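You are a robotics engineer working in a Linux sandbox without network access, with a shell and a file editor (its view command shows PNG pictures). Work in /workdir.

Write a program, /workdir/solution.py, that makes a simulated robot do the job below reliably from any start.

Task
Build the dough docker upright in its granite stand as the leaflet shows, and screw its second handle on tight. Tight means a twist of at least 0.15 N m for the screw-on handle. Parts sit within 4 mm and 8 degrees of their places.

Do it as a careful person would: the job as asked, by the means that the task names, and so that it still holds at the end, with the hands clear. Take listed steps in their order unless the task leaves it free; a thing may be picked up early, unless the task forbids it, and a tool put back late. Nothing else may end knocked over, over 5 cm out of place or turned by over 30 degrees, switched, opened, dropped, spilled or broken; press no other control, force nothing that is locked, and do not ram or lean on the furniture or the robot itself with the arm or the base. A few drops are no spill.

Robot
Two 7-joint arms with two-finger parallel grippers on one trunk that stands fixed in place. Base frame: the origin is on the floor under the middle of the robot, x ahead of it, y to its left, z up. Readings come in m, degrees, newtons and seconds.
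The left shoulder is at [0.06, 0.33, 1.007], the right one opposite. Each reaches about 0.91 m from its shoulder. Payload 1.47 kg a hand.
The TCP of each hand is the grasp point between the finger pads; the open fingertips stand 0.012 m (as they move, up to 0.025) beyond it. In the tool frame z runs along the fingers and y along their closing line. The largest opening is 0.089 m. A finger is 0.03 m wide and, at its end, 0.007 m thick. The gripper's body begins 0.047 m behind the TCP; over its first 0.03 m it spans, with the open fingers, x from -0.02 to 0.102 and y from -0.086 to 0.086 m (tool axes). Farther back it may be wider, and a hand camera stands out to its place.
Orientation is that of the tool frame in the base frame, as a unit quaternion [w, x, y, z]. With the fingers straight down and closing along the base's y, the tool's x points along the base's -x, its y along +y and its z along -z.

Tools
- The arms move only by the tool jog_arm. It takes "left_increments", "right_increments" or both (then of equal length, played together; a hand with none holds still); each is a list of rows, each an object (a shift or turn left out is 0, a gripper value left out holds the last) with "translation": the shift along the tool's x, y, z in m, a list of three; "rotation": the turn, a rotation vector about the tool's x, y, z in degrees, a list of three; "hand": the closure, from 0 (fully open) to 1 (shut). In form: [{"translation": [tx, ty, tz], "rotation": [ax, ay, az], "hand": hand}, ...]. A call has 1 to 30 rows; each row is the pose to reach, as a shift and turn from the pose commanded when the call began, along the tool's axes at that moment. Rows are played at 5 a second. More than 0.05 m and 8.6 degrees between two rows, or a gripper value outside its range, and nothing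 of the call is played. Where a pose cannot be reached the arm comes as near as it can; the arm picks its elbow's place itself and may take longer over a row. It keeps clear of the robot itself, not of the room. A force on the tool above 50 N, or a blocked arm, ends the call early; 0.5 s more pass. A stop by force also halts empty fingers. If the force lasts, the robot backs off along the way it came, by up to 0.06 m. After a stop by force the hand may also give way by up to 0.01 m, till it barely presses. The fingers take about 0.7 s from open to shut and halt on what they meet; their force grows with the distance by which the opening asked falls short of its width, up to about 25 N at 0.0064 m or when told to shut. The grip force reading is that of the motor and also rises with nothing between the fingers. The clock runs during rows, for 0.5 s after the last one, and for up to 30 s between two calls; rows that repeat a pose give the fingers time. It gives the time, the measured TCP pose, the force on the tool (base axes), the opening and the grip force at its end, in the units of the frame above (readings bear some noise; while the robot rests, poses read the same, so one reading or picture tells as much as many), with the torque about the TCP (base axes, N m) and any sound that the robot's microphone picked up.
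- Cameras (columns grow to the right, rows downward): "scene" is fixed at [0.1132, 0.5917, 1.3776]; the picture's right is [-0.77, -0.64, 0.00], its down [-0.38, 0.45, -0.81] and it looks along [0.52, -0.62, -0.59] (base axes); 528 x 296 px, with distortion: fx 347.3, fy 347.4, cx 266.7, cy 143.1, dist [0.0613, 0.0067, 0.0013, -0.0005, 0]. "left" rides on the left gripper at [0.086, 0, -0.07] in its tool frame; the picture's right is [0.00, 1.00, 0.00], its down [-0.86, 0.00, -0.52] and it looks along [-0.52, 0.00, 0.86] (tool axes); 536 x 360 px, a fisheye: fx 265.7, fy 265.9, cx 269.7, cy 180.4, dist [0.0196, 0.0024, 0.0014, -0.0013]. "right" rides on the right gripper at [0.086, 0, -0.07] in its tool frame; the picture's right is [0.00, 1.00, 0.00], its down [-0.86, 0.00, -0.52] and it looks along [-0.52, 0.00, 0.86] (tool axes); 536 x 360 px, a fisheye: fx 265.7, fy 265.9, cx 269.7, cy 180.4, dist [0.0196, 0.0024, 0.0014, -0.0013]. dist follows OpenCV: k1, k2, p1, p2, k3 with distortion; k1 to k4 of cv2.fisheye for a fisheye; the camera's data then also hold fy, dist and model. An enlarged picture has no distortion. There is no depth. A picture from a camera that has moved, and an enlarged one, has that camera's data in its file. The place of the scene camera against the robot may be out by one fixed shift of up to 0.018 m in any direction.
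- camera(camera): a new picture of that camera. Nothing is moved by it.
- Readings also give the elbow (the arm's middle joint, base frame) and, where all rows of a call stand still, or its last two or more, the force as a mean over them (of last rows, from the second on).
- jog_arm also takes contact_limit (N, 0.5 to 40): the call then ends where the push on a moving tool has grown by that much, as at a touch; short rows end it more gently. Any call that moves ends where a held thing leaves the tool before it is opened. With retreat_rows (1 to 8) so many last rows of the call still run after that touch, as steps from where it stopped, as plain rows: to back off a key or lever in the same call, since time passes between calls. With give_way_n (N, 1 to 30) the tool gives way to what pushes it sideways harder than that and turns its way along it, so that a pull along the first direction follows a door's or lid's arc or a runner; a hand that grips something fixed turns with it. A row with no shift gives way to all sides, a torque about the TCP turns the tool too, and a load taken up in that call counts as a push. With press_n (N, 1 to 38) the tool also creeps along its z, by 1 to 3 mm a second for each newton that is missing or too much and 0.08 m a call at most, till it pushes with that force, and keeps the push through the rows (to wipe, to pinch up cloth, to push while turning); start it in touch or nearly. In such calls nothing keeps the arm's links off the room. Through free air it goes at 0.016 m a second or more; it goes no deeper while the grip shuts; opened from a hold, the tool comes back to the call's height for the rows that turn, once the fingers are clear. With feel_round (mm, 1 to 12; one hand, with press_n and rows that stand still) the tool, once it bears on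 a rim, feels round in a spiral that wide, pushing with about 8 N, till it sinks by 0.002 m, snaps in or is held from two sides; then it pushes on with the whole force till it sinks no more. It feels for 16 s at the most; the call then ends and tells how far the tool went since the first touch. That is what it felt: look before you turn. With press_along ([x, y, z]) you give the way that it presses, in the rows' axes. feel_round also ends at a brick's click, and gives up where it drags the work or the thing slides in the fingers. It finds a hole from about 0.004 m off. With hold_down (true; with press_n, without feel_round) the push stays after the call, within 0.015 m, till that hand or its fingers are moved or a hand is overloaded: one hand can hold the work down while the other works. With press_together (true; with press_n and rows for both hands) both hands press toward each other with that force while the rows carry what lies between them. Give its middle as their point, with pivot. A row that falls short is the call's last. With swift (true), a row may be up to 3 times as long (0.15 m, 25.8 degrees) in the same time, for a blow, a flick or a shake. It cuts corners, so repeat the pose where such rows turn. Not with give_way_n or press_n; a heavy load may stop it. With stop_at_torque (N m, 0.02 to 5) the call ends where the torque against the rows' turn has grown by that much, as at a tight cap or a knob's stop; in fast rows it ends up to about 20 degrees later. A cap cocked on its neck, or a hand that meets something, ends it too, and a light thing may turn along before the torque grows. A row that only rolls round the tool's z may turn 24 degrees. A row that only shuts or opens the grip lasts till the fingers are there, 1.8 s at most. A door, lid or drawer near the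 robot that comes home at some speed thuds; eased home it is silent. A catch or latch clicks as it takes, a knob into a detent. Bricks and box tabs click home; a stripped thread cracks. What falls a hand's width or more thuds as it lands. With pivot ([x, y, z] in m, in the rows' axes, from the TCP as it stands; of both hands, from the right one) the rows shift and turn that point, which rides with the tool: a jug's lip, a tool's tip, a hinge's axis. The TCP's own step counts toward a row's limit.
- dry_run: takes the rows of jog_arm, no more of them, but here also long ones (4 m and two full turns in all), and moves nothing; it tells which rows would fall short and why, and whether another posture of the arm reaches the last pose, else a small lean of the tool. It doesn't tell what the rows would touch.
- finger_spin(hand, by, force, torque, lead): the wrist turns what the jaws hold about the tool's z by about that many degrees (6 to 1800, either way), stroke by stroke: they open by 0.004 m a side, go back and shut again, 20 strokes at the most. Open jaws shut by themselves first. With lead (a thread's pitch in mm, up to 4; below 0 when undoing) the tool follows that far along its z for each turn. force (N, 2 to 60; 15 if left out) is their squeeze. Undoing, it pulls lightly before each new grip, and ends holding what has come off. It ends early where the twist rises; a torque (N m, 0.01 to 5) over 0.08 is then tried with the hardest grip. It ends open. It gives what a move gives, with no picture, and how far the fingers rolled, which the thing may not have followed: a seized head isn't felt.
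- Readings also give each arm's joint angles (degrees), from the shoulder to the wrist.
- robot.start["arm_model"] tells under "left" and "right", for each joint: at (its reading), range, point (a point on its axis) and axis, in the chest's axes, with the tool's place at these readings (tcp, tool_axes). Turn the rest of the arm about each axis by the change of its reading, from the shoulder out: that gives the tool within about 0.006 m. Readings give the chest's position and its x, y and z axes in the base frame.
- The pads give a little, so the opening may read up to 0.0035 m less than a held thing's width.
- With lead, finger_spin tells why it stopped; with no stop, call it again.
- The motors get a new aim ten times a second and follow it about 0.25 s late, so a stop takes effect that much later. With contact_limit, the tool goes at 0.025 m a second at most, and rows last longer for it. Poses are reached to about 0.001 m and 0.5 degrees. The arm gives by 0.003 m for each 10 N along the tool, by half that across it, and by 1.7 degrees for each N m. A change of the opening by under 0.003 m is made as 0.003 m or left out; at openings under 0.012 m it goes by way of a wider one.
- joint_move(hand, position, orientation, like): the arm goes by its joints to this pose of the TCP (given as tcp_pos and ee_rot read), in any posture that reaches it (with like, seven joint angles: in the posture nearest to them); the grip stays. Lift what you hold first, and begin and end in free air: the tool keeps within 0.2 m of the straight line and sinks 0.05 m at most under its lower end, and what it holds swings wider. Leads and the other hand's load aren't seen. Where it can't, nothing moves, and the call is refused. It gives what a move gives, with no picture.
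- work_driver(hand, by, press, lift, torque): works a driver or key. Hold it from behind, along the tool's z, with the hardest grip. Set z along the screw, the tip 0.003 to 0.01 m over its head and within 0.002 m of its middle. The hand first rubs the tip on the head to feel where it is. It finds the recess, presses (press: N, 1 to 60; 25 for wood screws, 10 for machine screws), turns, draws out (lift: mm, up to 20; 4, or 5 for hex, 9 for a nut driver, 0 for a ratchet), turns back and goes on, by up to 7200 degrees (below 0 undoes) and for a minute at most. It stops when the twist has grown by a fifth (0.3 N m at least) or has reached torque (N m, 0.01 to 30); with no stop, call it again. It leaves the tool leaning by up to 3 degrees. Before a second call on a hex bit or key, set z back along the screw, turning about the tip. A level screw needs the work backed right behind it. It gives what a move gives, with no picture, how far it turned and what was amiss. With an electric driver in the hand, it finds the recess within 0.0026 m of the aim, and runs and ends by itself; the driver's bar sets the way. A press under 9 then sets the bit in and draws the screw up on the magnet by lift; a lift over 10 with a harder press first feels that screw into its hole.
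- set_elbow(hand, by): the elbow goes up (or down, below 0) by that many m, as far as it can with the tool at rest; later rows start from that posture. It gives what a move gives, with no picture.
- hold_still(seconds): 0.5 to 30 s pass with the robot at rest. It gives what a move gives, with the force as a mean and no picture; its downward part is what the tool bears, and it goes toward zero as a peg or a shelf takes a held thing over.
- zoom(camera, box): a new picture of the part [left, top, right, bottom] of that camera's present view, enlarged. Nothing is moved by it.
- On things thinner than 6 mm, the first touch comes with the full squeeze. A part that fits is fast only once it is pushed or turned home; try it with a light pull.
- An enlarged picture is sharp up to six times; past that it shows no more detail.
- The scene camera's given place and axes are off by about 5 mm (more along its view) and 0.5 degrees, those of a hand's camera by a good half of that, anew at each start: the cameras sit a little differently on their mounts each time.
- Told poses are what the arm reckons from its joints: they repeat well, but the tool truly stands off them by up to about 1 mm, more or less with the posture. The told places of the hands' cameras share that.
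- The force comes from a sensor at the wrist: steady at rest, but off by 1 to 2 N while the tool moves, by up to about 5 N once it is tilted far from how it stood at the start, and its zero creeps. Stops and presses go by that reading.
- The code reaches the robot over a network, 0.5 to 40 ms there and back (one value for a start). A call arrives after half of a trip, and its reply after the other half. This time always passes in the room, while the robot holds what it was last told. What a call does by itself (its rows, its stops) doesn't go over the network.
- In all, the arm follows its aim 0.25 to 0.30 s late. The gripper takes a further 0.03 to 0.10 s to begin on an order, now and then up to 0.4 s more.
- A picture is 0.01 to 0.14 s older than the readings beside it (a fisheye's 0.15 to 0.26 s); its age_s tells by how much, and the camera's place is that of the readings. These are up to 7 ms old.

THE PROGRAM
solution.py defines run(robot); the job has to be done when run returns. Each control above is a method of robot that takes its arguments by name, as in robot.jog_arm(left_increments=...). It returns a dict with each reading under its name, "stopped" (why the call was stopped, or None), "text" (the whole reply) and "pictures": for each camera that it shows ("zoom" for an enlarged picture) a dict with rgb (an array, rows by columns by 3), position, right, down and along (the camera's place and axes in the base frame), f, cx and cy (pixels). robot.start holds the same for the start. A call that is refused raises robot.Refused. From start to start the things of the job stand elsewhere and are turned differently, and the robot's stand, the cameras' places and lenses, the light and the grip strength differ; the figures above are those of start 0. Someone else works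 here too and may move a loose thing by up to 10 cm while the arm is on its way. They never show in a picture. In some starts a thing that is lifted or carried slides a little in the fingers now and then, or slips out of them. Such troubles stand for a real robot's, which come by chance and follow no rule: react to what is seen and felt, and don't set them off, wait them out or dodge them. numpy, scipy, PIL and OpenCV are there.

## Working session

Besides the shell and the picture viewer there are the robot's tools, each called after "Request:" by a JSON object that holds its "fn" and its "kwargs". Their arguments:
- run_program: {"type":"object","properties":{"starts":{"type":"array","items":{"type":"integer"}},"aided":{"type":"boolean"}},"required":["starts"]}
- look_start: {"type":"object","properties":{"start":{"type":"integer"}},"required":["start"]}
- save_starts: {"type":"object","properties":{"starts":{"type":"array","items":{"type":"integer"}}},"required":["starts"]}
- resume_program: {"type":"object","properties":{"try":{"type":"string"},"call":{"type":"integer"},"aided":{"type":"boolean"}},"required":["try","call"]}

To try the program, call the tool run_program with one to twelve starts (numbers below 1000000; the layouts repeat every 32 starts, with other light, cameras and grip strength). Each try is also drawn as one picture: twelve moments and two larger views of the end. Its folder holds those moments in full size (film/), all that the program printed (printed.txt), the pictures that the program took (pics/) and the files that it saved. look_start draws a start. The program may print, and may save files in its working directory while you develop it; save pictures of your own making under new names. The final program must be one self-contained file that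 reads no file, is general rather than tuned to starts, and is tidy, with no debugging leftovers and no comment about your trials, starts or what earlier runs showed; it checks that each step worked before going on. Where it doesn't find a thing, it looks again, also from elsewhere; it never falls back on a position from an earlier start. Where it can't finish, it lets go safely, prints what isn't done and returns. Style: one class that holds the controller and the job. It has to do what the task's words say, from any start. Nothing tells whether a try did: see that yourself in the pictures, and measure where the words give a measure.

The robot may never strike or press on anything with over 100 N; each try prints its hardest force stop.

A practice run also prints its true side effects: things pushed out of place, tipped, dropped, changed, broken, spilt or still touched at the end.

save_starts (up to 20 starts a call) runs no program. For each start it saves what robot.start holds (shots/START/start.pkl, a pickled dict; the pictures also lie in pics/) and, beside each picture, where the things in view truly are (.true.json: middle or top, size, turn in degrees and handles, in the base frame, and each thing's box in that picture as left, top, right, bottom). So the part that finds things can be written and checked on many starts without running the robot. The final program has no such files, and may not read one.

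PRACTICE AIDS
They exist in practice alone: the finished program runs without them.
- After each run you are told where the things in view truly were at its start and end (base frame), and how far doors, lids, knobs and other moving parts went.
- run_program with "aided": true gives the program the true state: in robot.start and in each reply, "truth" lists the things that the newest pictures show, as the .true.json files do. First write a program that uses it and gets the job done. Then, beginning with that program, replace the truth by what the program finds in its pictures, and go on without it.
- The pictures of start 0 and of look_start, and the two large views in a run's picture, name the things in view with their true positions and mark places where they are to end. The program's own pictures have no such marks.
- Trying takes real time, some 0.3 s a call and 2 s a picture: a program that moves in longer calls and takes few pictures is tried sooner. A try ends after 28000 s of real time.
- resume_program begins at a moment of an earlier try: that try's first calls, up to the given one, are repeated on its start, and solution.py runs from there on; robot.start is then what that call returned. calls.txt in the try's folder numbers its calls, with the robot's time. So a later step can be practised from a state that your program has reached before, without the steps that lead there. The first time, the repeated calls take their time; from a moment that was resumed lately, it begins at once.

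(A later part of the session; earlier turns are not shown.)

```bash
cd /workdir; sed -n 310,600p src/f_job.py
```

```text
        if not any(part.shape is shape for part in self.loose):
            yield from islice(filter(self.is_there, self.search(shape)), 1)

    def choose(self, shape):
        """The first loose part of a shape that a hand can take, and the plan for that."""
        part = None
        for part in self.candidates(shape):
            for grips in GRIPS[shape.name]:
                plan = self.plan_pick(part, grips)
                if plan:
                    return part, plan
        if not part:
            self.misses += 1
            raise RuntimeError("it is nowhere to be seen")
        self.drag(part)
        raise RuntimeError("no hand could take it where it lay")

    def drag(self, part):
        """Presses the shut fingertips on a part and draws it to a better place, if there is one."""
        plans = {hand: plan_drag(arm, part, self.things(but=part)) for hand, arm in self.arms.items()}
        hand, plan = min(plans.items(), key=lambda option: option[1].cost)
        if np.isfinite(plan.cost):
            self.use(hand)
            self.fingers(0)
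            self.travel(backed(plan.start), plan.joints)
            self.go(shifted(plan.start, 0.01 * UP))
            self.feel(shifted(plan.start, -plan.depth * UP), 3)
            end = shifted(self.aim, plan.end[:3, 3] - plan.start[:3, 3])
            self.jog(end, step=0.003, press_n=7, press_along=(-UP @ self.aim[:3, :3]).tolist())
            self.jog(lifted(self.aim))

    def fetch(self, shape):
        if self.outdated:
            self.survey()
        part, plan = self.choose(shape)
        self.use(plan.hand)
        self.fingers(FULL_OPENING)
        self.travel(backed(part.pose @ plan.grip), plan.joints)
        earlier = part.pose
        if not self.see(part, guesses(part) if shape in STACK else [earlier], 0.008):
            raise RuntimeError("it has gone from its place")
        grasp = (part.pose if shape in STACK else rolled_like(part.pose, earlier)) @ plan.grip
        self.fingers(plan.held.grips.opening)
        self.go(backed(grasp, APPROACH / 2))
        # A wheel's teeth are thin, so the fingers go right down to what it lies on.
        if self.feel(shifted(grasp, -0.0015 * UP * (shape is WHEEL)), 5) > 0.003:
            raise RuntimeError("the fingers met something on the way to it")
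        self.grip(plan.held.grips)
        self.held, self.loose = plan.held, [other for other in self.loose if other is not part]
        self.held.pose[:3, 3] += relative(self.tool(), grasp)[:3, 3] * [1, 0, 1]
        self.go(lifted(self.aim))

    # ---- delivering it
    def carrying(self):
        return Record(shape=self.held.shape, pose=self.tool() @ self.held.pose)

    def sight(self, *marks):
        """Measures how the part sits in the fingers and, by the first mark that shows, where the docker stands."""
        views = self.look(self.carrying(), *marks[:1])
        part = in_fingers(views, self.carrying(), self.tool())
        self.held.pose = rolled_like(relative(self.tool(), part.pose), self.held.pose)
        for mark in marks:
            seen = level_fit(views, mark, 0.01)
            if min(seen.support, part.support) > CLEARLY_SEEN:
                yaw = heading((seen if mark is self.stand else self.stand).pose[:3, 0])
                self.stand.pose = frame((*seen.pose[:2, 3], TABLE_TOP), (0, 0, yaw))
                return
        if marks:
            self.outdated = self.held.tries > 1
            raise RuntimeError("it can't be lined up with its place")

    def hover(self, place, height):
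        """Brings the held part over a place, and returns the tool's pose with the part down there."""
        down = place @ np.linalg.inv(self.held.pose)
        self.go(shifted(down, UP * height))
        return down

    def release(self):
        opening, self.held = self.held.grips.opening, None
        self.fingers(opening)
        self.go(backed(self.aim))

    def deliver(self):
        """Brings the held part to the docker, or else puts it down to be taken anew."""
        shape, plan = self.held.shape, self.plan_delivery()
        nudge = NUDGES[self.held.tries % len(NUDGES)]
        self.held.tries += 1
        self.offered = None
        self.travel(plan.lookout, plan.joints)
        if not plan.final:
            self.sight()
            self.feel(shifted(self.hover(plan.place, plan.descent), -0.003 * UP), 2.5)
            self.loose.insert(0, self.carrying())
            self.release()
            return
        place = relative(self.stand.pose, plan.place)
        topmost = [self.stand, *on_stand(self.stand, self.built)][::-1][:2]
        self.sight(*sorted(topmost, key=lambda mark: mark.shape is not WHEEL))
        ahead = level_ahead(self.aim)
        place = shifted(self.stand.pose @ place, nudge[0] * ahead + nudge[1] * np.cross(UP, ahead))
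        if shape is HANDLE:
            self.screw_on(self.hover(place, plan.descent))
        else:
            self.offered = Record(shape=shape, pose=rise(self.seat_height()))
            self.slide_on(self.hover(place, plan.descent))

    def slide_on(self, down):
        """Lowers the axle into its socket or a ring onto the axle, and lets go once it is well in.

        The square socket takes the axle only when their sides agree, so after a miss that is turned either way."""
        mouth, spare, force = (AXLE_TIP, 0, 4) if self.built else (STAND_HEIGHT, 0.004, 9)
        self.feel(shifted(down, -spare * UP), force)
        if self.carrying().pose[2, 3] > TABLE_TOP + mouth - 0.008:
            if not self.built:
                self.held.pose = self.held.pose @ spin(6 * self.held.tries * (-1) ** self.held.tries)
            raise RuntimeError("it didn't go in")
        self.release()

    def confirm(self):
        """Checks that the part last offered to the docker sits in its place, looking from elsewhere if need be."""
        part = Record(shape=self.offered.shape, pose=self.stand.pose @ self.offered.pose)
        for again in range(4):
            if again and not self.go_near(part, again - 1):
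                break
            if level_fit(self.look(part), part, 0.004).support > SURELY_SEEN:
                self.built.append(self.offered)
                self.offered = None
                return
        self.offered = None
        raise RuntimeError("it isn't in its place")

    # ---- the screw-on handle
    def screwed(self, pose, degrees):
        """A pose turned clockwise about the docker's axis, and sunk as the thread would sink it."""
        axis = self.stand.pose[:3, 3]
        return frame(axis - UP * THREAD_PITCH * degrees / 360, (0, 0, -degrees)) @ shifted(pose, -axis)

    def stroke(self, home, end, **options):
        """Turns the hand about the docker's axis to so many degrees past a pose; tells whether it got there."""
        start = self.turned(home, self.aim)
        turns = np.linspace(start, end, int(abs(end - start) / 7.5) + 2)[1:]
        return not self.jog(*[self.screwed(home, turn) for turn in turns], turn=8.5, **options)

    @staticmethod
    def turned(home, pose):
        return -turn_of(pose @ np.linalg.inv(home))[2]

    def twist(self):
        """The torque on the hand about the docker's axis."""
        lever = self.reading("tcp_pos") - self.stand.pose[:3, 3]
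        return self.reading("torque")[2] + np.cross(lever, self.reading("wrist_force"))[2]

    def start_thread(self, down):
        """Sets the handle on the stud and turns it under pressure; a light pull tells whether the thread took.

        The force reading depends on the arm's posture, so the free handle is weighed in that of the pull."""
        above = self.aim
        self.stroke(above, STROKE)
        weight = self.rest()
        self.stroke(above, 0)
        if self.feel(shifted(down, -0.009 * UP), 3) < 0.003:
            raise RuntimeError("it missed the stud")
        home = self.aim
        self.stroke(home, STROKE, press_n=5, press_along=(-UP @ home[:3, :3]).tolist())
        # A press leaves the commanded pose some way under the tool, so the rise is measured.
        for _ in range(6):
            self.jog(shifted(self.aim, 0.003 * UP))
            self.aim = self.tool()
            if self.aim[2, 3] > home[2, 3] + 0.002:
                break
        if self.rest() > weight - 2:
            raise RuntimeError("the thread didn't take")
        self.jog(self.screwed(home, STROKE))
        return home

    def turn_down(self, home, twist):
        """Turns the open hand back, then the handle on: fast while it runs free, in small steps once it bears.

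        It is tight at a hard stop, or when it has borne a firm twist for as far as the stack can give.
        The twist is measured against that on the open hand at both ends of the stroke; the last one is returned."""
        self.fingers(0.05)
        idle, steps = [self.twist()], 4 * (twist > SNUG)
        self.stroke(home, self.turned(home, self.aim) - STROKE)
        idle.insert(0, self.twist())
        self.fingers(0)
        if self.reading("grip_width") < 0.02:
            raise RuntimeError("it has come off the axle")
        for _ in range(STROKE):
            if steps or twist > SNUG:
                self.stroke(home, self.turned(home, self.aim) + 2)
                steps = max(steps - 1, 0)
            else:
                self.borne, steps = 0, 0 if self.stroke(home, STROKE, stop_at_torque=SNUG + 0.02) else 6
            twist = self.twist() - np.interp(self.turned(home, self.aim), (0, STROKE), idle)
            self.borne += 2 * (twist > FIRM)
            self.tight = twist > TIGHT or self.borne > BEARING_TURN
            if self.tight or self.turned(home, self.aim) > STROKE - 1:
                break
        return twist

    def screw_on(self, down):
        """Starts the handle and screws it down stroke by stroke. It is let go only once the thread holds it."""
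        home = self.start_thread(down)
        grip, self.held, twist = self.held.pose, None, 0
        for strokes in range(1, 2 * FULL_TURNS * 360 // STROKE):
            home = shifted(home, -UP * THREAD_PITCH * STROKE / 360)
            twist = self.turn_down(home, twist)
            if self.tight:
                break
        roll = heading(relative(self.stand.pose, self.tool() @ grip)[:3, 0])
        self.offered = Record(shape=HANDLE, pose=rise(self.seat_height()) @ spin(roll))
        self.tight = self.tight and strokes * STROKE > (FULL_TURNS - 2) * 360
        self.fingers(0.05)
        self.go(backed(self.aim))

    # ---- the whole
    def recover(self):
        """Gets the hand clear after a setback."""
        self.outdated = self.outdated or not self.held
        headroom = np.clip(PARKED[2] - self.aim[2, 3], 0, LIFT)
        self.jog(shifted(self.aim, headroom * UP) if self.held else backed(self.aim))
        if abs(self.reading("joint angles")[2]) > 45:
            self.call("set_elbow", hand=self.hand, by=0.3)

    def persist(self, task, step):
        """Repeats a step till it tells that the task is done, and gets clear after each setback."""
        self.setbacks, self.misses, stuck = 0, 0, False
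        for _ in range(PATIENCE):
            try:
                if stuck:
                    stuck = False
                    self.recover()
                if step():
                    return
            except RuntimeError as setback:
                print(f"{task}: {setback}")
                self.setbacks, stuck = self.setbacks + 1, True
            if self.misses == SEARCHES:
                break
        raise RuntimeError(f"gave up on the {task}")

    def get_ready(self):
        for hand in SIDES:
            self.hand = hand
            self.aim = self.tool()
            self.go(shifted(self.aim, UP * max(1.1 - self.aim[2, 3], 0)))
            self.park()
            self.go(shifted(self.aim, [0.03 * (self.setbacks % 4), 0, 0]))
            self.calibrate()
        return True

    def advance(self):
        """Takes the next step with the part that is due, and tells whether that is now on the docker."""
        count = len(self.built)
        if self.held:
            self.deliver()
        elif self.offered:
            self.confirm()
        else:
            self.fetch(ORDER[count])
        return len(self.built) > count

    def withdraw(self):
        """Puts down what is still held, and parks the hand."""
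        self.outdated = True
        if self.held and self.setbacks < 3:
            self.deliver()
        elif self.held:
            self.feel(shifted(self.aim, UP * (TABLE_TOP - self.aim[2, 3])), 3)
            self.release()
        self.park()
        return True

    def build(self):
        try:
            self.persist("cameras", self.get_ready)
            for shape in ORDER:
                self.persist(shape.name, self.advance)
        except RuntimeError as failure:
            missing = ", ".join(shape.name for shape in ORDER[len(self.built):])
            print(f"Not done ({failure}). Still to go on: {missing}.")
        if not self.tight:
            print("Not done: the screw-on handle isn't screwed down tight.")
        with suppress(RuntimeError):
            self.persist("withdrawal", self.withdraw)


def run(robot):
    DockerBuilder(robot).build()
```

```bash
cd /workdir; cat src/b_shapes.py; cat src/z_dev.py; cat tools/t42.py
```

```text
# ------------------------------------------------------------------------------------------------ the things
TABLE_TOP = 0.74
BOARD_TOP = 0.748
RING_HEIGHT = 0.009
STAND_HEIGHT = 0.042
SOCKET_FLOOR = 0.008
FLANGE_TOP = 0.0745
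AXLE_LENGTH = 0.2105
AXLE_TIP = SOCKET_FLOOR + AXLE_LENGTH
THREAD_PITCH = 0.00125
FULL_TURNS = 6
TUMBLING = (0.005, 0.005, 0.003, 10, 10, 10)
SLIDING = (0.01, 0.01, 0.001, 0.3, 0.3, 5)
LEVEL = (0.005, 0.005, 0.0001, 0.03, 0.03, 8)


def disc(bottom, top, radius):
    return bottom, top, radius, radius, radius


def block(bottom, top, half_x, half_y, corner=0.0):
    return bottom, top, half_x, half_y, corner


def curved_edges(bottom, top, half_x, half_y, corner):
    """A prism's upright edges and, on a block with rounded corners, its level ones too.

    Rows: a point on the edge's core, its direction, the way out of the prism, and the radius."""
    core_x, core_y, rounded = half_x - corner, half_y - corner, 0 < corner < half_x
    low, high = bottom + corner * rounded, top - corner * rounded
    rows = []
    for x, y in grid((-1, 1), (-1, 1)):
        step = max(0.003, (high - low) / 60)
        lines = [([(x * core_x, y * core_y, low), (x * core_x, y * core_y, high)], (x, y, 0))]
        if rounded:
            z = high if y > 0 else low
            lines += [([(x * core_x, -core_y, z), (x * core_x, core_y, z)], (x, 0, y)),
                      ([(-core_x, x * core_y, z), (core_x, x * core_y, z)], (0, x, y))]
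        rows += [np.r_[row, unit(np.array(out)), corner] for ends, out in lines for row in polyline(ends, step)]
    return np.array(rows)


def shape_of(name, solids, marks=(), rests=(), **traits):
    """A rigid thing: prisms stacked along its z axis, and the edges by which a camera finds it.

    Rests are the ways it may lie with its middle over the origin: the plain ones do to spot it at the search step,
    and those beyond the usual ones come only of a fall. Leans and rolls are the turns that are tried on a close look,
    which is best taken at the angle of aspect to its axis; beyond the angle of blindness it can't be told. Slack is
    how far a fit may stray from its start, tint is the range of its redness, berth is the gap that the robot keeps
    from it, and parts may lie on its top."""
    shape = Record(name=name, solids=solids, middle=np.array([0, 0, (solids[0][0] + solids[0][1]) / 2]), plain=None,
                   usual=None, step=0.004, leans=(0, -18, 18), rolls=(0,), aspect=0, blindness=180, slack=TUMBLING,
                   tint=(-9, 9), berth=0.001, top=None, outlined=True)
    vars(shape).update(traits)
    rims, curves, balls = [], [np.zeros((0, 10))], []
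    for solid in solids:
        bottom, top, half_x, half_y, corner = solid
        count, inset = int(np.clip(half_x / 0.0004, 12, 48)), 0.15 * MM
        ends = [circle(half_x - inset, z, count) if corner == half_x else
                rectangle(half_x - inset, half_y - inset, z, count) for z in (bottom + inset, top - inset)]
        rims += [] if 0 < corner < half_x else ends
        curves.append(curved_edges(*solid))
        radius = min(half_x, (top - bottom) / 2)
        heights = np.linspace(bottom + radius, top - radius, 1 + int((top - bottom) / 0.012))
        balls += [(0, 0, z, radius) for z in heights]
        balls += list(np.vstack(ends)[::3, :4] * [1, 1, 1, 0])
    shape.edges = np.vstack([*marks, *(rims if shape.outlined else [])])
    shape.curves = np.vstack(curves if shape.outlined else curves[:1])
    shape.balls = np.array(balls)
    shape.rests = [rest @ frame(-shape.middle) for rest in rests]
    return shape


def postures(height, leans, headings, spins=(0,)):
    """Poses over the origin whose z axis leans by each of the leans toward each of the headings."""
    return [frame((0, 0, height), (0, 0, heading)) @ pitch(lean) @ spin(turn)
            for lean in leans for heading in headings for turn in spins]


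def ring_shape(name, solids, marks, spins=(0,), **traits):
    rests = postures(0.0045, [0], [0], spins) + postures(0.005, [22], range(0, 360, 45), spins)
    steep = [rest for lean in (45, 80) for rest in
             postures(solids[0][2] * np.sin(np.radians(lean)) + 0.002, [lean], range(0, 360, 30), spins)]
    return shape_of(name, solids, marks, rests + steep, plain=len(spins), usual=len(rests), blindness=68, **traits)


def spiked_outline():
    tooth = polyline([(0.0209, -0.0024, 0.0085), (0.0279, -0.0011, 0.008), (0.0279, 0.0011, 0.008),
                      (0.0209, 0.0024, 0.0085)], 0.003)
    web = circle(0.0209, 0.0087, 36)[1:3]
    return np.vstack([moved(spin(a), np.vstack([tooth, web])) for a in range(0, 360, 30)])


def rod_shape(name, solids, usual, fallen, **traits):
    usual = postures(0.014, [90], range(0, 360, 10)) + usual
    return shape_of(name, solids, rests=usual + fallen, usual=len(usual), plain=len(usual), rolls=(0, -30, 30),
                    aspect=90, tint=(0.09, 0.4), **traits)


WHEEL = ring_shape("spiked wheel", [disc(0.0025, 0.0065, 0.028), disc(0, RING_HEIGHT, 0.0209)],
                   [spiked_outline(), circle(0.0055, 0.0087)], (0, -10, 10), outlined=False, rolls=range(-15, 15, 3),
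                   tint=(-9, 0.12))
SPACER = ring_shape("red spacer", [disc(0, RING_HEIGHT, 0.015)], [circle(0.0058, 0.0087)], tint=(0.2, 9), step=0.003)
COLLAR = ring_shape("steel collar", [disc(0, RING_HEIGHT, 0.01585)], [circle(0.0060, 0.0088)], tint=(-9, 0.12),
                    step=0.003)
HANDLE = rod_shape("screw-on handle", [block(0.012, 0.070, 0.013, 0.013, 0.003), disc(0, 0.012, 0.014)],
                   postures(0.041, [0], range(0, 90, 15)) + postures(0.029, [180], range(0, 90, 15)),
                   postures(0.036, [25, 50, 130, 155], range(0, 360, 20)), leans=range(-12, 13, 6), berth=0.002)
AXLE = rod_shape("axle", [block(0, 0.068, 0.013, 0.013, 0.003), disc(0.068, FLANGE_TOP, 0.016),
                          disc(FLANGE_TOP, 0.201, 0.005), disc(0.201, AXLE_LENGTH, 0.0036)],
                 postures(0.034, [0], range(0, 90, 15)) + postures(0.032, [30, 45, 60], range(-135, -40, 10)),
                 postures(0.025, [60, 75, 105], range(0, 360, 10)), leans=range(-12, 13, 3), berth=0.003)
STAND = shape_of("granite stand", [block(0, STAND_HEIGHT, 0.06, 0.06)], [rectangle(0.0154, 0.0154, STAND_HEIGHT)],
                 postures(0.021, [0], range(0, 90, 6)), step=0.008, slack=LEVEL, berth=0.003,
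                 top=TABLE_TOP + STAND_HEIGHT)
HOLDER = shape_of("wooden holder", [block(0, 0.028, 0.027, 0.027)], [rectangle(0.0145, 0.0145, 0.028)],
                  postures(0.014, [0], range(0, 90, 15)), slack=SLIDING, berth=0.003, top=BOARD_TOP + 0.028)
BOARD = shape_of("board", [block(-0.008, 0, 0.16, 0.13)], [rectangle(0.16, 0.13, 0, 80)],
                 postures(0.004, [0], [0]), step=0.008, slack=SLIDING, top=BOARD_TOP, outlined=False)
LEAFLET = shape_of("leaflet", [block(0, 0.3, 0.002, 0.21)],
                   [moved(frame((-0.002, -0.125, 0.046)) @ pitch(90), rectangle(0.034, 0.034, 0, 48)),
                    moved(frame((-0.002, 0, 0.149)) @ pitch(90), rectangle(0.149, 0.21, 0, 48))],
                   postures(0.134, [30], range(-15, 16, 3)), step=0.008, slack=SLIDING, berth=0.004,
                   outlined=False)
WALL = shape_of("wall", [block(0, 2, 2, 0.5)], [polyline([(-0.2, 0.5, 0), (0.2, 0.5, 0)], 0.005)], berth=0.012,
                outlined=False)
TABLE = shape_of("table", [block(-0.1, 0, 2, 2)])
PILLAR = shape_of("part of the waiting arm", [disc(0, 0.6, 0.09)], berth=0.015)
FINGERS = shape_of("open fingers", [disc(-0.001, 0.001, 0.001)], outlined=False, slack=[0.003] * 3 + [0.3] * 3, marks=[
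    polyline(np.array(line) * [MM, side * MM, MM], 0.7 * MM) for side in (-1, 1) for line in (
        [(-14.7, 44.4, -24), (-14.7, 44.4, 6)], [(-10, 44.4, 10.65), (11, 44.4, 10.65)],
        [(16.7, 50.8, -1.6), (16.7, 50.8, 8.4)], [(15.1, 47.4, 10.4), (15.1, 50.4, 10.4)],
        [(15.5, 52.7, -19.6), (15.5, 52.7, -7.6)])])

STACK = [WHEEL, SPACER] * 6 + [WHEEL, COLLAR]


def on_stand(stand, built):
    """The built parts, whose poses are given in the stand's frame, as things in the room."""
    return [Record(shape=part.shape, pose=stand.pose @ part.pose) for part in built]


def beyond(things, points):
    """How far points lie outside the nearest of some blocks, seen from above; negative over one."""
    return np.min([distance_outside([block(-1, 1, *thing.shape.solids[0][2:4])],
                                    apply(np.linalg.inv(thing.pose), points)) for thing in things], axis=0)


def floor_under(things, points, inset=0.0):
    """The height of the table, or of what stands on it, under each of the points."""
    tops = [np.where(beyond([thing], points) < -inset, thing.shape.top, 0) for thing in things if thing.shape.top]
    return np.max([np.full(len(points), TABLE_TOP), *tops], axis=0)


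def beyond_boards(things, points):
    return beyond([thing for thing in things if thing.shape is BOARD], points)


def ring_rest(ring, things, outward):
    """The pose in which a ring would rest a little further outward: level, or tipped over a board's edge."""
    middle, radius = apply(ring.pose, ring.shape.middle), ring.shape.solids[0][2]
    gaps = beyond_boards(things, middle + MM * np.vstack([np.zeros(3), np.eye(3)]))
    gap, out = gaps[0] + outward, unit(gaps[1:] - gaps[0])
    floor = floor_under(things, (middle + outward * out)[None])[0]
    lean = np.arctan((BOARD_TOP - TABLE_TOP) / (gap + 0.83 * radius)) if gap < radius and floor == TABLE_TOP else 0
    height = floor + radius * np.sin(lean) + RING_HEIGHT / 2 * np.cos(lean)
    tipped = frame((*middle[:2], height), np.degrees(lean) * np.cross(UP, out))
    return tipped @ spin(heading(ring.pose[:3, 0])) @ frame(-ring.shape.middle)




# ================================================================ development hooks
import pickle, time, os, builtins, traceback
_log = open("log.txt", "w")
def log(*a): builtins.print(*a, file=_log, flush=True)
def print(*a):
    log("PRINT", *a)
    if "Not done" in a[0]: builtins.print(_N[0], *a)
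np.set_printoptions(suppress=True, linewidth=250, precision=4)
_B = DockerBuilder; _ME = []; _N = [0]; _LOOKS = []
_call = _B.call
def _logged_call(self, control, **k):
    _ME[:] = [self]; _N[0] += 1
    try: r = _call(self, control, **k)
    except RuntimeError as e: log(_N[0], control, "REFUSED", e); raise
    h = self.hand; s = self.state
    open("clock.txt", "a").write(f"{_N[0]} {time.time():.1f} {s['time']}\n")
    opts = {a: (np.round(b, 2).tolist() if not isinstance(b, str) else b) for a, b in k.items() if "incre" not in a and a not in ("position", "orientation", "hand", "seconds", "camera")}
    rows = k.get(h + "_increments")
    if rows: opts["n"] = len(rows); opts.update({"hand": round(rows[0]["hand"], 2)} if "hand" in rows[0] else {})
    if control in ("zoom", "camera"): log(_N[0], control, h, opts)
    else: log(_N[0], control, h[0], opts, "t", s["time"], s[h + "_tcp_pos"], "q", np.round(s[h + "_joint angles"]).astype(int).tolist(), "w", s[h + "_grip_width"], "F", s.get(h + "_mean force") if control == "hold_still" else s[h + "_wrist_force"], "Tz", s[h + "_torque"][2], ("STOP " + r["stopped"]) if r["stopped"] else "", *[l for l in r["text"].split("\n") if "sound" in l or "heard" in l or "felt" in l or "short" in l])
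    return r
_B.call = _logged_call
_view_of = view_of; _masked = masked
def view_of(picture, pose):
    v = _view_of(picture, pose); v.number = _N[0]; v.hiding = ()
    return v
def masked(view, balls):
    v = _masked(view, balls); v.hiding = balls
    return v
def _truth(name, c):
    tr = _ME[0].state.get("truth") or []
    tr = [t for t in (tr["things"] if isinstance(tr, dict) else tr) if name.split()[-1] in t["name"]]
    if not tr: return ""
    t = min(tr, key=lambda t: length(c - t["centre"]))
    return f"ERR {np.round((c - t['centre']) * 1000, 1)} T{t['tilt']} Y{t['yaw']}"
def _tell(tag, t):
    so = np.array(t.shape.solids); c = apply(t.pose, np.array([0, 0, (so[:, 0].min() + so[:, 1].max()) / 2]))
    log("   ", tag, t.shape.name, c, "sup %.2f tilt %.1f hd %.1f" % (t.support, angle(t.pose[:3, 2], UP), heading(t.pose[:3, 0])), _truth(t.shape.name, c))
_DEPTH = [0]
def _wrap_fit(name):
    inner = globals()[name]
    def outer(views, *a, **k):
        _DEPTH[0] += 1; t0 = time.process_time()
        try: r = inner(views, *a, **k)
        finally: _DEPTH[0] -= 1
        if not _DEPTH[0]:
            found = [*r[0][1:], r[1], *r[2]] if name == "scene_in" else r if name == "find" else [r]
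            for t in found: _tell(name, t)
            if time.process_time() - t0 > 3: log("    cpu", name, round(time.process_time() - t0, 1))
            _LOOKS.append(dict(kind=name, views=[dict(number=v.number, hiding=v.hiding, pose=v.pose) for v in views], tool=_ME[0].tool(), found=[(t.shape.name, t.pose, t.support) for t in found], args=[(x.shape.name, x.pose) if isinstance(x, Record) and hasattr(x, "pose") else x.name if isinstance(x, Record) else None if name == "scene_in" else x for x in a[:2]], truth=_ME[0].state.get("truth")))
            pickle.dump(_LOOKS, open("looks.pkl", "wb"))
        return r
    globals()[name] = outer
for _name in ("best_fit", "settled", "in_fingers", "level_fit", "scene_in", "find"): _wrap_fit(_name)
def _wrap_method(name, show):
    inner = getattr(_B, name)
    def outer(self, *a, **k):
        t0 = time.process_time(); r = inner(self, *a, **k)
        log("  >", name, show(self, r, *a), "cpu %.1f" % (time.process_time() - t0)); return r
    setattr(_B, name, outer)
_wrap_method("plan_pick", lambda s, r, p, g: r and f"{p.shape.name} w {g.width} {r.hand} cost {r.cost:.2f} tilt {angle(r.grip[:3, 2], -UP):.0f} at {r.grip[:3, 3]}")
_wrap_method("plan_delivery", lambda s, r: f"final {r.final} cost {r.cost:.2f} place {r.place[:3, 3]} q {r.joints.round()}")
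_wrap_method("calibrate", lambda s, r: f"{relative(CAMERA, s.mounts[s.hand])[:3, 3] * 1000} {turn_of(relative(CAMERA, s.mounts[s.hand]))}")
_wrap_method("persist", lambda s, r, *a: f"======== built {len(s.built)} setbacks {s.setbacks} {a[0]}")
_wrap_method("turn_down", lambda s, r, *a: f"twist {r:.2f} borne {s.borne} tight {s.tight}")
_run = run
def run(robot):
    try: _run(robot)
    except Exception: builtins.print(traceback.format_exc()[-1500:]); log(traceback.format_exc())
from lk import *
import time
def builder(run,s):
    L=pickle.load(open(rundir(run,s)+'/looks.pkl','rb')); sc=[l for l in L if l['kind']=='scene_in'][0]; T=things(sc)
    st=pickle.load(open('/workdir/shots/0/start.pkl','rb'))
    b=DockerBuilder(Record(start=st))
    b.room=[Record(shape=TABLE,pose=rise(TABLE_TOP))]+[t for t in T if t.shape in (BOARD,WALL,LEAFLET,HOLDER)]
    b.stand=[t for t in T if t.shape is STAND][0]; b.loose=[t for t in T if t.shape in ORDER]
    return b
if __name__=='__main__':
    b=builder(30,int(sys.argv[1])); ax=[t for t in b.loose if t.shape is AXLE][0]
    spots,costs=free_spots(b.things(),b.stand); print(b.stand.pose[:2,3])
    for spot in spots[[0,3,8]]:
        out=[]
        for hd in range(0,360,30):
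            ax.pose=frame(spot,(0,0,hd))@rise(0.016)@pitch(90)@rise(-AXLE_LENGTH/2)
            if clearance(standing(b.things(but=ax)),carried(ax.pose,AXLE.balls))<0.005: out.append(f'{hd}:-'); continue
            p=b.plan_pick(ax,GRIPS['axle'][1]); out.append(f'{hd}:'+(f'{p.hand[0]}{p.cost:.1f}t{angle(p.grip[:3,2],-UP):.0f}' if p else 'NO'))
        print(spot.round(2),*out,flush=True)
```

```bash
cd /workdir; ls runs | tail -14; ls runs/031_start30; ls runs/031_start30/film; cat runs/031_start30/printed.txt | head -50; cat tools/lk.py; cat tools/ed.py; cat tools/build.py; cat tools/x_probe.py
```

```text
030_start97
030_start98
031_start20
031_start21
031_start22
031_start23
031_start24
031_start25
031_start26
031_start27
031_start28
031_start29
031_start30
031_start31
calls.txt
film
film.png
pics
printed.txt
solution.py
00_0s.png
01_64s.png
02_114s.png
03_268s.png
04_408s.png
05_595s.png
06_870s.png
07_1217s.png
08_1671s.png
09_2066s.png
10_2433s.png
11_2803s.png
axle: no hand could take it where it lay
axle: no hand could take it where it lay
axle: no hand could take it where it lay
axle: no hand could take it where it lay
axle: no hand could take it where it lay
axle: no hand could take it where it lay
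axle: no hand could take it where it lay
axle: no hand could take it where it lay
axle: no hand could take it where it lay
axle: no hand could take it where it lay
axle: no hand could take it where it lay
axle: no hand could take it where it lay
axle: no hand could take it where it lay
axle: no hand could take it where it lay
axle: no hand could take it where it lay
axle: no hand could take it where it lay
axle: no hand could take it where it lay
axle: no hand could take it where it lay
axle: no hand could take it where it lay
axle: no hand could take it where it lay
axle: no hand could take it where it lay
axle: no hand could take it where it lay
axle: no hand could take it where it lay
axle: no hand could take it where it lay
axle: no hand could take it where it lay
axle: no hand could take it where it lay
axle: no hand could take it where it lay
axle: no hand could take it where it lay
axle: no hand could take it where it lay
axle: no hand could take it where it lay
Not done (gave up on the axle). Still to go on: axle, spiked wheel, red spacer, spiked wheel, red spacer, spiked wheel, red spacer, spiked wheel, red spacer, spiked wheel, red spacer, spiked wheel, red spacer, spiked wheel, steel collar, screw-on handle.
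Not done: the screw-on handle isn't screwed down tight.
from off import *
SH={s.name:s for s in (WHEEL,SPACER,COLLAR,HANDLE,AXLE,STAND,HOLDER,BOARD,LEAFLET,WALL,FINGERS)}
def rundir(n,s=None): return sorted(glob.glob(f'/workdir/runs/{int(n):03d}_start{s if s is not None else "*"}'))[0]
def looks(d):
    L=pickle.load(open(d+'/looks.pkl','rb'))
    nums=[int(l.split()[0]) for l in open(d+'/log.txt') if len(l.split())>1 and l.split()[1] in('zoom','camera') and 'REFUSED' not in l]
    fs=[f for f in sorted(glob.glob(d+'/pics/*.png'),key=lambda f:int(f.split('/')[-1].split('_')[0])) if not f.split('/')[-1].startswith('000_')]
    m=dict(zip(nums[::-1],fs[::-1])) if len(fs)>=len(nums) else dict(zip(nums,fs))
    for l in L:
        for v in l['views']: v['file']=m.get(v['number'])
        l['n']=l['views'][-1]['number']
    return L
def vw(l): return [masked(view_of(load(v['file']),v['pose']),v['hiding']) for v in l['views']]
def things(l): return [Record(shape=SH[n],pose=p,support=s) for n,p,s in l['found']]
if __name__=='__main__':
    d=rundir(*sys.argv[1].split('.')); L=looks(d); want=[int(a) for a in sys.argv[2:] if a.isdigit()]; names=[a for a in sys.argv[2:] if not a.isdigit()]
    ims=[]
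    for n in sorted({l['n'] for l in L}):
        ls=[l for l in L if l['n']==n]
        if want and n not in want: continue
        if names and not any(a in l['kind']+l['found'][0][0] for l in ls for a in names if l['kind']!='scene_in' or a=='scene'): continue
        if any(l['kind']=='settled' for l in ls): ls=[l for l in ls if l['kind']=='settled']
        for v in vw(ls[0]):
            im=draw(v,[t for l in ls for t in things(l)],gamma=0.8); cv2.putText(im,f"{n} "+' '.join('%.2f'%t.support for l in ls for t in things(l)[:2]),(5,25),0,0.8,(0,255,255),2); ims.append(im)
    k=len(ims); tile(ims,min(k,3) if k<=6 else 4 if k<=12 else 5,size=None if k<=6 else 400 if k<=12 else 320)
def sub(f,a,b):
    s=open(f).read(); assert s.count(a)==1,(f,a,s.count(a)); open(f,'w').write(s.replace(a,b))
A,B,C,D,E,F,Z=[f'/workdir/src/{n}.py' for n in ('a_geometry','b_shapes','c_vision','d_arm','e_plans','f_job','z_dev')]
def cut(f,a,b,new):
    s=open(f).read(); i=s.index(a); j=s.index(b,i) if b else len(s); open(f,'w').write(s[:i]+new+s[j:])
import glob,sys
fs=sorted(glob.glob('/workdir/src/[a-y]_*.py'))+(['/workdir/src/z_dev.py'] if 'dev' in sys.argv else [])+[a for a in sys.argv[1:] if a.endswith('.py')]
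s=''.join(open(f).read() for f in fs)
compile(s,'solution.py','exec'); open('/workdir/solution.py','w').write(s); print(len(s.splitlines()),'lines')

def run(robot):
    b=DockerBuilder(robot); b.get_ready(); b.persist('axle',b.advance); pp=b.plan_pick; arms=dict(b.arms)
    def only_left(part,grips):
        b.arms={'left':arms['left']}
        try: return pp(part,grips)
        finally: b.arms=arms
    b.plan_pick=only_left
    b.persist('x',lambda:(b.fetch(HANDLE),True))
    arm=b.arms[b.hand]; b.go(shifted(b.aim,0.1*UP))
    q0=np.array([48.87,40.6,0,59.45,-35.16,47.01,-130.1])
    def show(tag,q,h):
        n=_N[0]; ok=b.swing(np.array(q,float),None,h); builtins.print(tag,np.round(q).astype(int).tolist(),h,ok,_N[0]-n,b.reading("joint angles").round().astype(int).tolist()); return ok
    show('in',q0,3)
    for q in ([17,-17,0,135,44,39,-73],[-15,-16,0,118,0,63,0],[25,-16,0,118,0,63,0],[45,12,0,90,0,63,0],[45,-16,0,118,0,63,0]):
        if show('whole',q,0) or show('split',q,3): show('back',q0,3)
```

Request:
{"fn": "look_start", "kwargs": {"start": 30}}

```text
time: 0.0
left_tcp_pos: [0.4402, 0.1424, 1.0112]
left_ee_rot: [0.0, 0.001, 1.0, 0.001]
left_wrist_force: [0.0, 0.0, 0.0]
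left_torque: [0.0, 0.0, 0.0]
left_grip_width: 0.0887
left_grip_force: 0.0
left_joint angles: [40.1, -10.4, -12.8, 120.5, -2.5, 69.7, -151.7]
left_elbow: [0.065, 0.341, 1.3041]
right_tcp_pos: [0.4112, -0.2116, 1.0952]
right_ee_rot: [0.001, -0.002, 1.0, -0.001]
right_wrist_force: [0.0, 0.0, 0.0]
right_torque: [0.0, 0.0, 0.0]
right_grip_width: 0.0887
right_grip_force: 0.1
right_joint angles: [79.3, -32.6, -44.1, 115.4, -22.1, 89.4, -139.8]
right_elbow: [0.073, -0.4609, 1.274]
chest position: [0.0, -0.0002, 1.0069]
chest axes: [[1.0, 0.0004, 0.0], [-0.0004, 1.0, 0.0], [0.0, 0.0, 1.0]]
pictures: runs/032_start30/pics/000_scene.png, runs/032_start30/pics/000_right.png, runs/032_start30/pics/000_left.png
```

View /workdir/runs/032_start30/pics/000_scene.png

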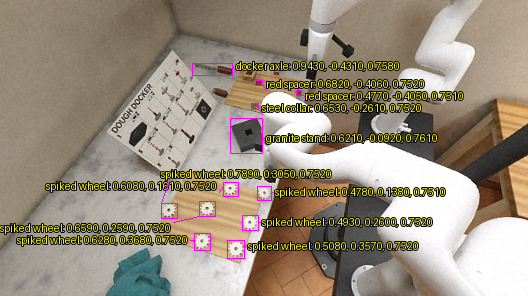

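View /workdir/runs/031_start30/film.png

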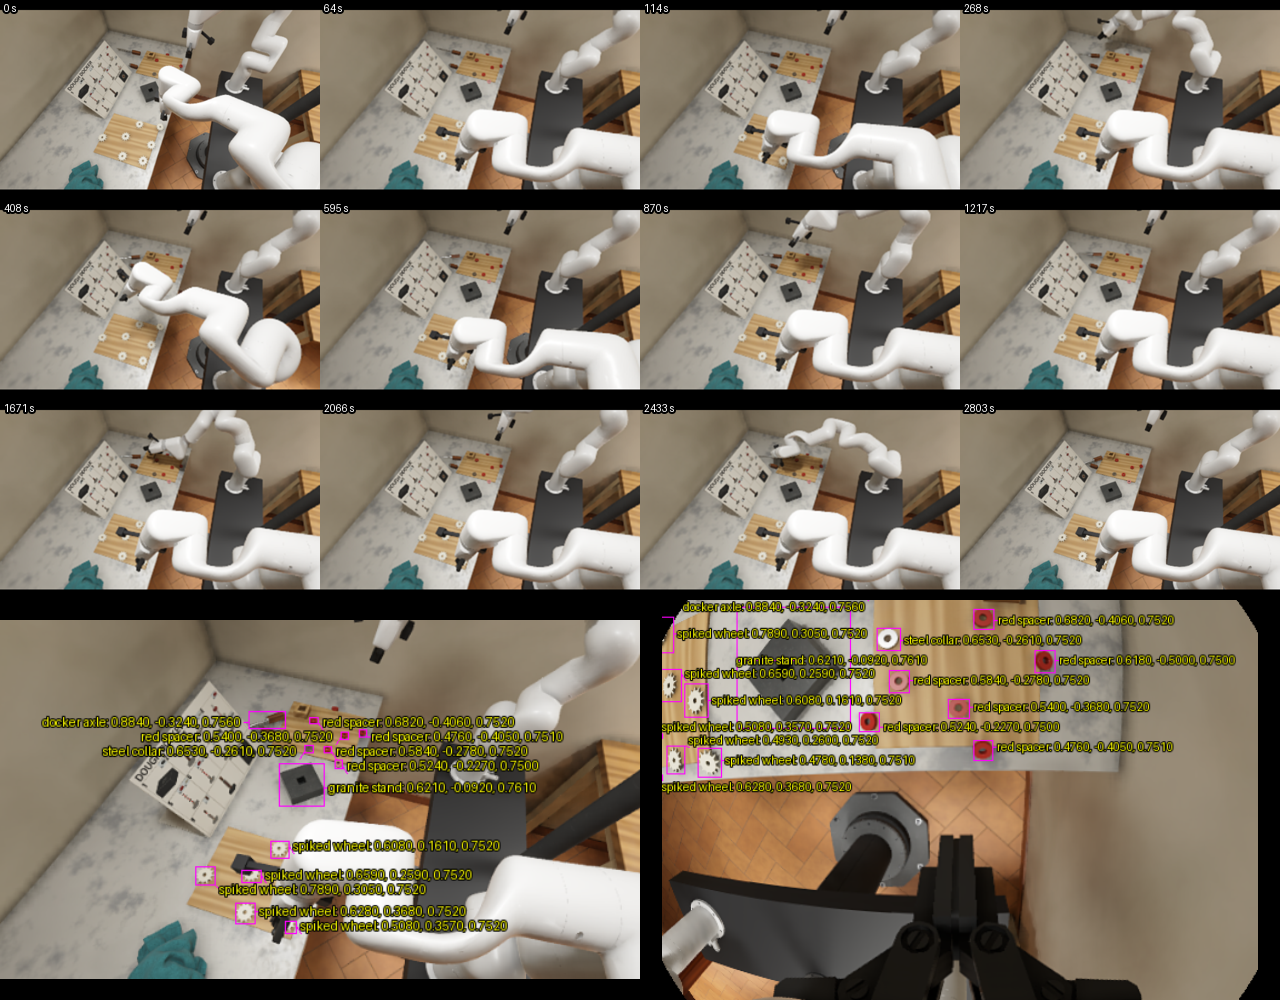

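```bash
cd /workdir; ls shots; cat shots/30/pics/000_scene.true.json 2>/dev/null | head -60; cat tools/off.py
```

```text
0
1
10
11
12
13
14
15
2
3
4
5
6
7
8
9
import os; os.environ['OMP_NUM_THREADS']='1'; os.environ['OPENBLAS_NUM_THREADS']='1'
import sys,pickle,json,glob,time
for _f in sorted(glob.glob('/workdir/src/[a-y]_*.py')): exec(compile(open(_f).read(),_f,'exec'),globals())
cv2.setNumThreads(1)
np.set_printoptions(suppress=True,linewidth=200)
def draw(view,things,sc=1,gamma=1):
    im=cv2.resize(np.clip(255*(view.rgb/255)**gamma*(0.6+0.4*view.clear[...,None]),0,255).astype(np.uint8)[...,::-1],None,fx=sc,fy=sc,interpolation=cv2.INTER_CUBIC).copy()
    for t in things:
        for u in drawn_edges(view,t.shape,t.pose)[1]:
            if np.abs(u).max()<2000: cv2.circle(im,tuple(int(round(16*((a+0.5)*sc-0.5))) for a in u),14,(0,255,0),-1,shift=4)
    return im
def tile(ims,cols,out='/workdir/out/m.png',size=None):
    if size: ims=[cv2.resize(i,(size,int(size*i.shape[0]/i.shape[1])),interpolation=cv2.INTER_AREA) for i in ims]
    h=max(i.shape[0] for i in ims); w=max(i.shape[1] for i in ims); rows=(len(ims)+cols-1)//cols
    M=np.zeros((rows*h,cols*w,3),np.uint8)
    for k,i in enumerate(ims):
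        r,c=divmod(k,cols); M[r*h:r*h+i.shape[0],c*w:c*w+i.shape[1]]=i
    cv2.imwrite(out,M)
def truth(s):
    seen={}
    for f in glob.glob(f'/workdir/shots/{s%32}/pics/*.true.json'):
        for t in json.load(open(f))['things']: seen[(t['name'],tuple(t['centre']))]=t
    return list(seen.values())
def load(png):
    j=json.load(open(png.replace('.png','.json'))); j['rgb']=cv2.imread(png)[...,::-1].copy(); return j
```

```bash
cd /workdir; sed -n 150,315p src/c_vision.py; ls runs/031_start30/pics | head -30; cat runs/031_start30/pics/005*.json | head -30
```

```text
def match(views, shape, pose, shifts, step):
    """How well a shape's edges match the views at each of the shifts, which lie a step apart."""
    marks, counts = np.zeros(len(shifts)), np.full(len(shifts), 15.0)
    for view in telling(views, shape, pose):
        points, _, normals, scale = drawn_edges(view, shape, pose, 71)
        pixels = project(view, apply(pose, points), shifts)
        found, seen = contrast(view, pixels, np.float32(normals), int(np.clip(round(0.5 * step * scale), 1, 8)))
        marks += (found / (found + 8)).sum(1)
        counts += seen.sum(1)
    return marks / counts


def best_fit(views, shape, poses, shifts, step, slack, tries=3):
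    """The best fit that starts from the first or a well matching one of the poses, at one of the shifts."""
    marks = np.array([match(views, shape, pose, shifts, step) for pose in poses])
    starts = [shifted(poses[i], shifts[marks[i].argmax()]) for i in {0, *np.argsort(-marks.max(1))[:tries]}]
    return max((fit(views, shape, start, slack, 1.5 * step) for start in starts), key=lambda thing: thing.support)


def around(reach, step):
    """Level shifts up to the reach."""
    return grid(*[np.linspace(-reach, reach, 2 * round(reach / step) + 1)] * 2, [0])


def middle_of(thing):
    return apply(thing.pose, thing.shape.middle)


def bulk(parts):
    """A ball round the thickest piece of each part."""
    return [np.r_[middle_of(part), part.shape.solids[0][2]] for part in parts]


def has_tint(views, shape, pose, shifts):
    """Whether some view shows a colour round a shape's middle that could be its own, at each of the shifts."""
    points = apply(pose, shape.middle + circle(0.009, 0, 6)[:, :3])
    tint, seen = np.moveaxis([redness(view, points, shifts) for view in views], -1, 0)
    return np.sum((tint > shape.tint[0]) & (tint < shape.tint[1]) & (seen > 0.5), axis=2).max(0) >= 4


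def best_views(views, place, count=3):
    """The views that show a place largest and unhidden."""
    def worth(view):
        way = place - view.pose[:3, 3]
        seen = sample(view.clear, project(view, place + around(0.02, 0.02))).mean()
        return seen * (unit(way) @ view.pose[:3, 2]) / length(way)
    return sorted(views, key=worth)[-count:]


def likely_places(views, shape, rests, places, count):
    """Those of the places where a shape matches best in one of its rests, well apart from each other."""
    tiles = np.floor(places[:, :2] / (30 * shape.step)) @ [1000, 1]
    marks = np.zeros(len(places))
    for tile in np.unique(tiles):
        inside = np.flatnonzero(tiles == tile)
        centre = places[inside].mean(0)
        near = best_views(views, centre)
        for pose in shifted(np.array(rests), centre):
            some = inside[has_tint(near, shape, pose, places[inside] - centre)]
            if len(some):
                marks[some] = np.maximum(marks[some], match(near, shape, pose, places[some] - centre, shape.step))
    found = []
    while len(found) < count and marks.any():
        found.append(places[marks.argmax()])
        marks[length(places - found[-1]) < 7 * shape.step] = 0
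    return found


def distinct(things, count):
    """The surest few of some finds of one shape, without those that lie on a surer one."""
    kept = []
    for thing in sorted(things, key=lambda thing: -thing.support):
        apart = 1.6 * max(thing.shape.solids[0][2], thing.shape.middle[2])
        if thing.support > FAINTLY_SEEN and all(length(middle_of(thing) - middle_of(other)) > apart for other in kept):
            kept.append(thing)
    return kept[:count]


def find(views, shape, low, high, count, others=(), fallen=False):
    """Up to count things of a shape between two corners of the table, the surest first, apart from the others.

    A fallen one may lie in any of its rests, and on top of things."""
    places = grid(np.arange(low[0], high[0], shape.step), np.arange(low[1], high[1], shape.step), [0])
    places[:, 2] = np.minimum(floor_under(others, places), 1 if fallen else BOARD_TOP)
    places = places[clearance(others, np.c_[places + UP * 0.006, np.zeros(len(places))][:, None]) > 0]
    rests, plain = (shape.rests, None) if fallen else (shape.rests[:shape.usual], shape.plain)
    return distinct([best_fit(best_views(views, place), shape, [shifted(rest, place) for rest in rests],
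                              around(2 * shape.step, shape.step), shape.step, shape.slack)
                     for place in likely_places(views, shape, rests[:plain], places, count + 7)], count)


def guesses(part):
    """The poses that a roughly placed part may truly have, but for a level shift."""
    shape = part.shape
    return [part.pose @ frame(shape.middle, (x, y, 0)) @ spin(roll) @ frame(-shape.middle)
            for x, y, roll in sorted(grid(shape.leans, shape.leans, shape.rolls), key=length)]


def settled(views, thing, things):
    """A part fitted anew as resting on what is under it: upright or leaning, and a rod with one side down.

    The lean of a small ring is hard to see, so that is taken from where it lies."""
    shape, pose, sway = thing.shape, thing.pose, 3
    if shape in (SPACER, COLLAR):
        rests = [fit(views, shape, ring_rest(thing, things, outward), (0.003, 0.003, 2e-5, 0.3, 0.3, 3), 0.003)
                 for outward in (-0.002, 0.002)]
        rest = max(rests, key=lambda rest: rest.support)
        if rest.support > 0.75 * thing.support:
            return rest
    elif angle(pose[:3, 2], UP) < (6 if shape is WHEEL else 15):
        pose, sway = frame(middle_of(thing), (0, 0, heading(pose[:3, 0]))) @ frame(-shape.middle), 0.01
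    elif shape is not WHEEL:
        pose = pose @ spin((heading(UP @ pose[:3, :3]) + 45) % 90 - 45)
    balls = carried(pose, shape.balls)
    gap = np.min(balls[:, 2] - balls[:, 3] - floor_under(things, balls[:, :3], 0.004))
    if abs(gap) > 0.009:
        return thing
    sight = middle_of(thing) - views[-1].pose[:3, 3]
    return best_fit(views, shape, [shifted(pose, -gap * sight / sight[2])], around(0.006, MM), MM,
                    (0.003, 0.003, 1e-5, sway, sway, 3))


def level_fit(views, thing, reach):
    """The stand, or a part on it, fitted anew at its height and within a reach of its place."""
    poses = [thing.pose @ spin(roll) for roll in thing.shape.rolls]
    return best_fit(views, thing.shape, poses, around(reach, MM), MM, LEVEL)


def in_fingers(views, part, tool):
    """A held part fitted anew. That it has slid between the pads, or even swung, takes a clearly better fit."""
    rolls = (0, -7, 7, 15) if part.shape is WHEEL else (0,)
    shifts = grid(np.arange(-6, 7) * MM, [0], np.arange(-6, 7) * MM) @ tool[:3, :3].T
    best = fit(views, part.shape, part.pose, (0.002, 0.002, 0.001, 2, 2, 4), 0.002)
    for swings, margin, least in (((0,), 0.13, SURELY_SEEN), ((-7, 7, -14, 14, -21, 21), 0.25, FAINTLY_SEEN)):
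        poses = [tool @ pitch(swing) @ relative(tool, part.pose) @ spin(roll) for swing, roll in grid(swings, rolls)]
        other = best_fit(views, part.shape, poses, shifts, MM, (0.002, 0.002, 0.002, 4, 4, 4))
        best = other if other.support > max(best.support + margin, least) else best
    return best


def scene_in(views, built, wanted):
    """The furnishings, the stand and the wanted parts."""
    def one(shape, low, high):
        found = find(views, shape, low, high, 1)
        if not found:
            raise RuntimeError(f"the {shape.name} isn't to be seen")
        return found[0]

    stand = one(STAND, (0.4, -0.35), (0.9, 0.35))
    y = stand.pose[1, 3]
    boards = [one(BOARD, (0.4, y + low), (0.85, y + high)) for low, high in ((-0.5, -0.12), (0.12, 0.5))]
    near, right = boards[0].pose[:2, 3] - (0.16, 0.13)
    wall = best_fit(views, WALL, [frame((near + 0.2, right - 0.5, TABLE_TOP))],
                    grid([0], np.arange(-0.26, -0.07, 0.003), [0]), 0.003, (*LEVEL[:5], 0.1))
    low, high = (near - 0.03, wall.pose[1, 3] + 0.505), (near + 0.55, boards[1].pose[1, 3] + 0.3)
    fixtures = [wall, one(LEAFLET, (near + 0.3, y - 0.3), (near + 0.65, y + 0.3)),
                *find(views, HOLDER, (near, right), (near + 0.32, right + 0.26), 1, boards)]
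    docker = on_stand(stand, built)
    views = [masked(view, bulk(docker)) for view in views]
    fixed, parts = [*boards, *fixtures, stand, *docker], []
    for shape in (SPACER, AXLE, HANDLE, WHEEL, COLLAR):
        count = sum(other is shape for other in wanted)
        parts += find(views, shape, low, high, count, fixed + parts) if count else []
    return [Record(shape=TABLE, pose=rise(TABLE_TOP)), *boards, *fixtures], stand, parts


000_left.json
000_left.png
000_right.json
000_right.png
000_scene.json
000_scene.png
006_zoom.json
006_zoom.png
007_zoom.json
007_zoom.png
013_zoom.json
013_zoom.png
014_zoom.json
014_zoom.png
017_right.json
017_right.png
021_right.json
021_right.png
024_right.json
024_right.png
029_left.json
029_left.png
032_left.json
032_left.png
036_left.json
036_left.png
041_zoom.json
041_zoom.png
056_right.json
056_right.pngcat: 'runs/031_start30/pics/005*.json': No such file or directory
```

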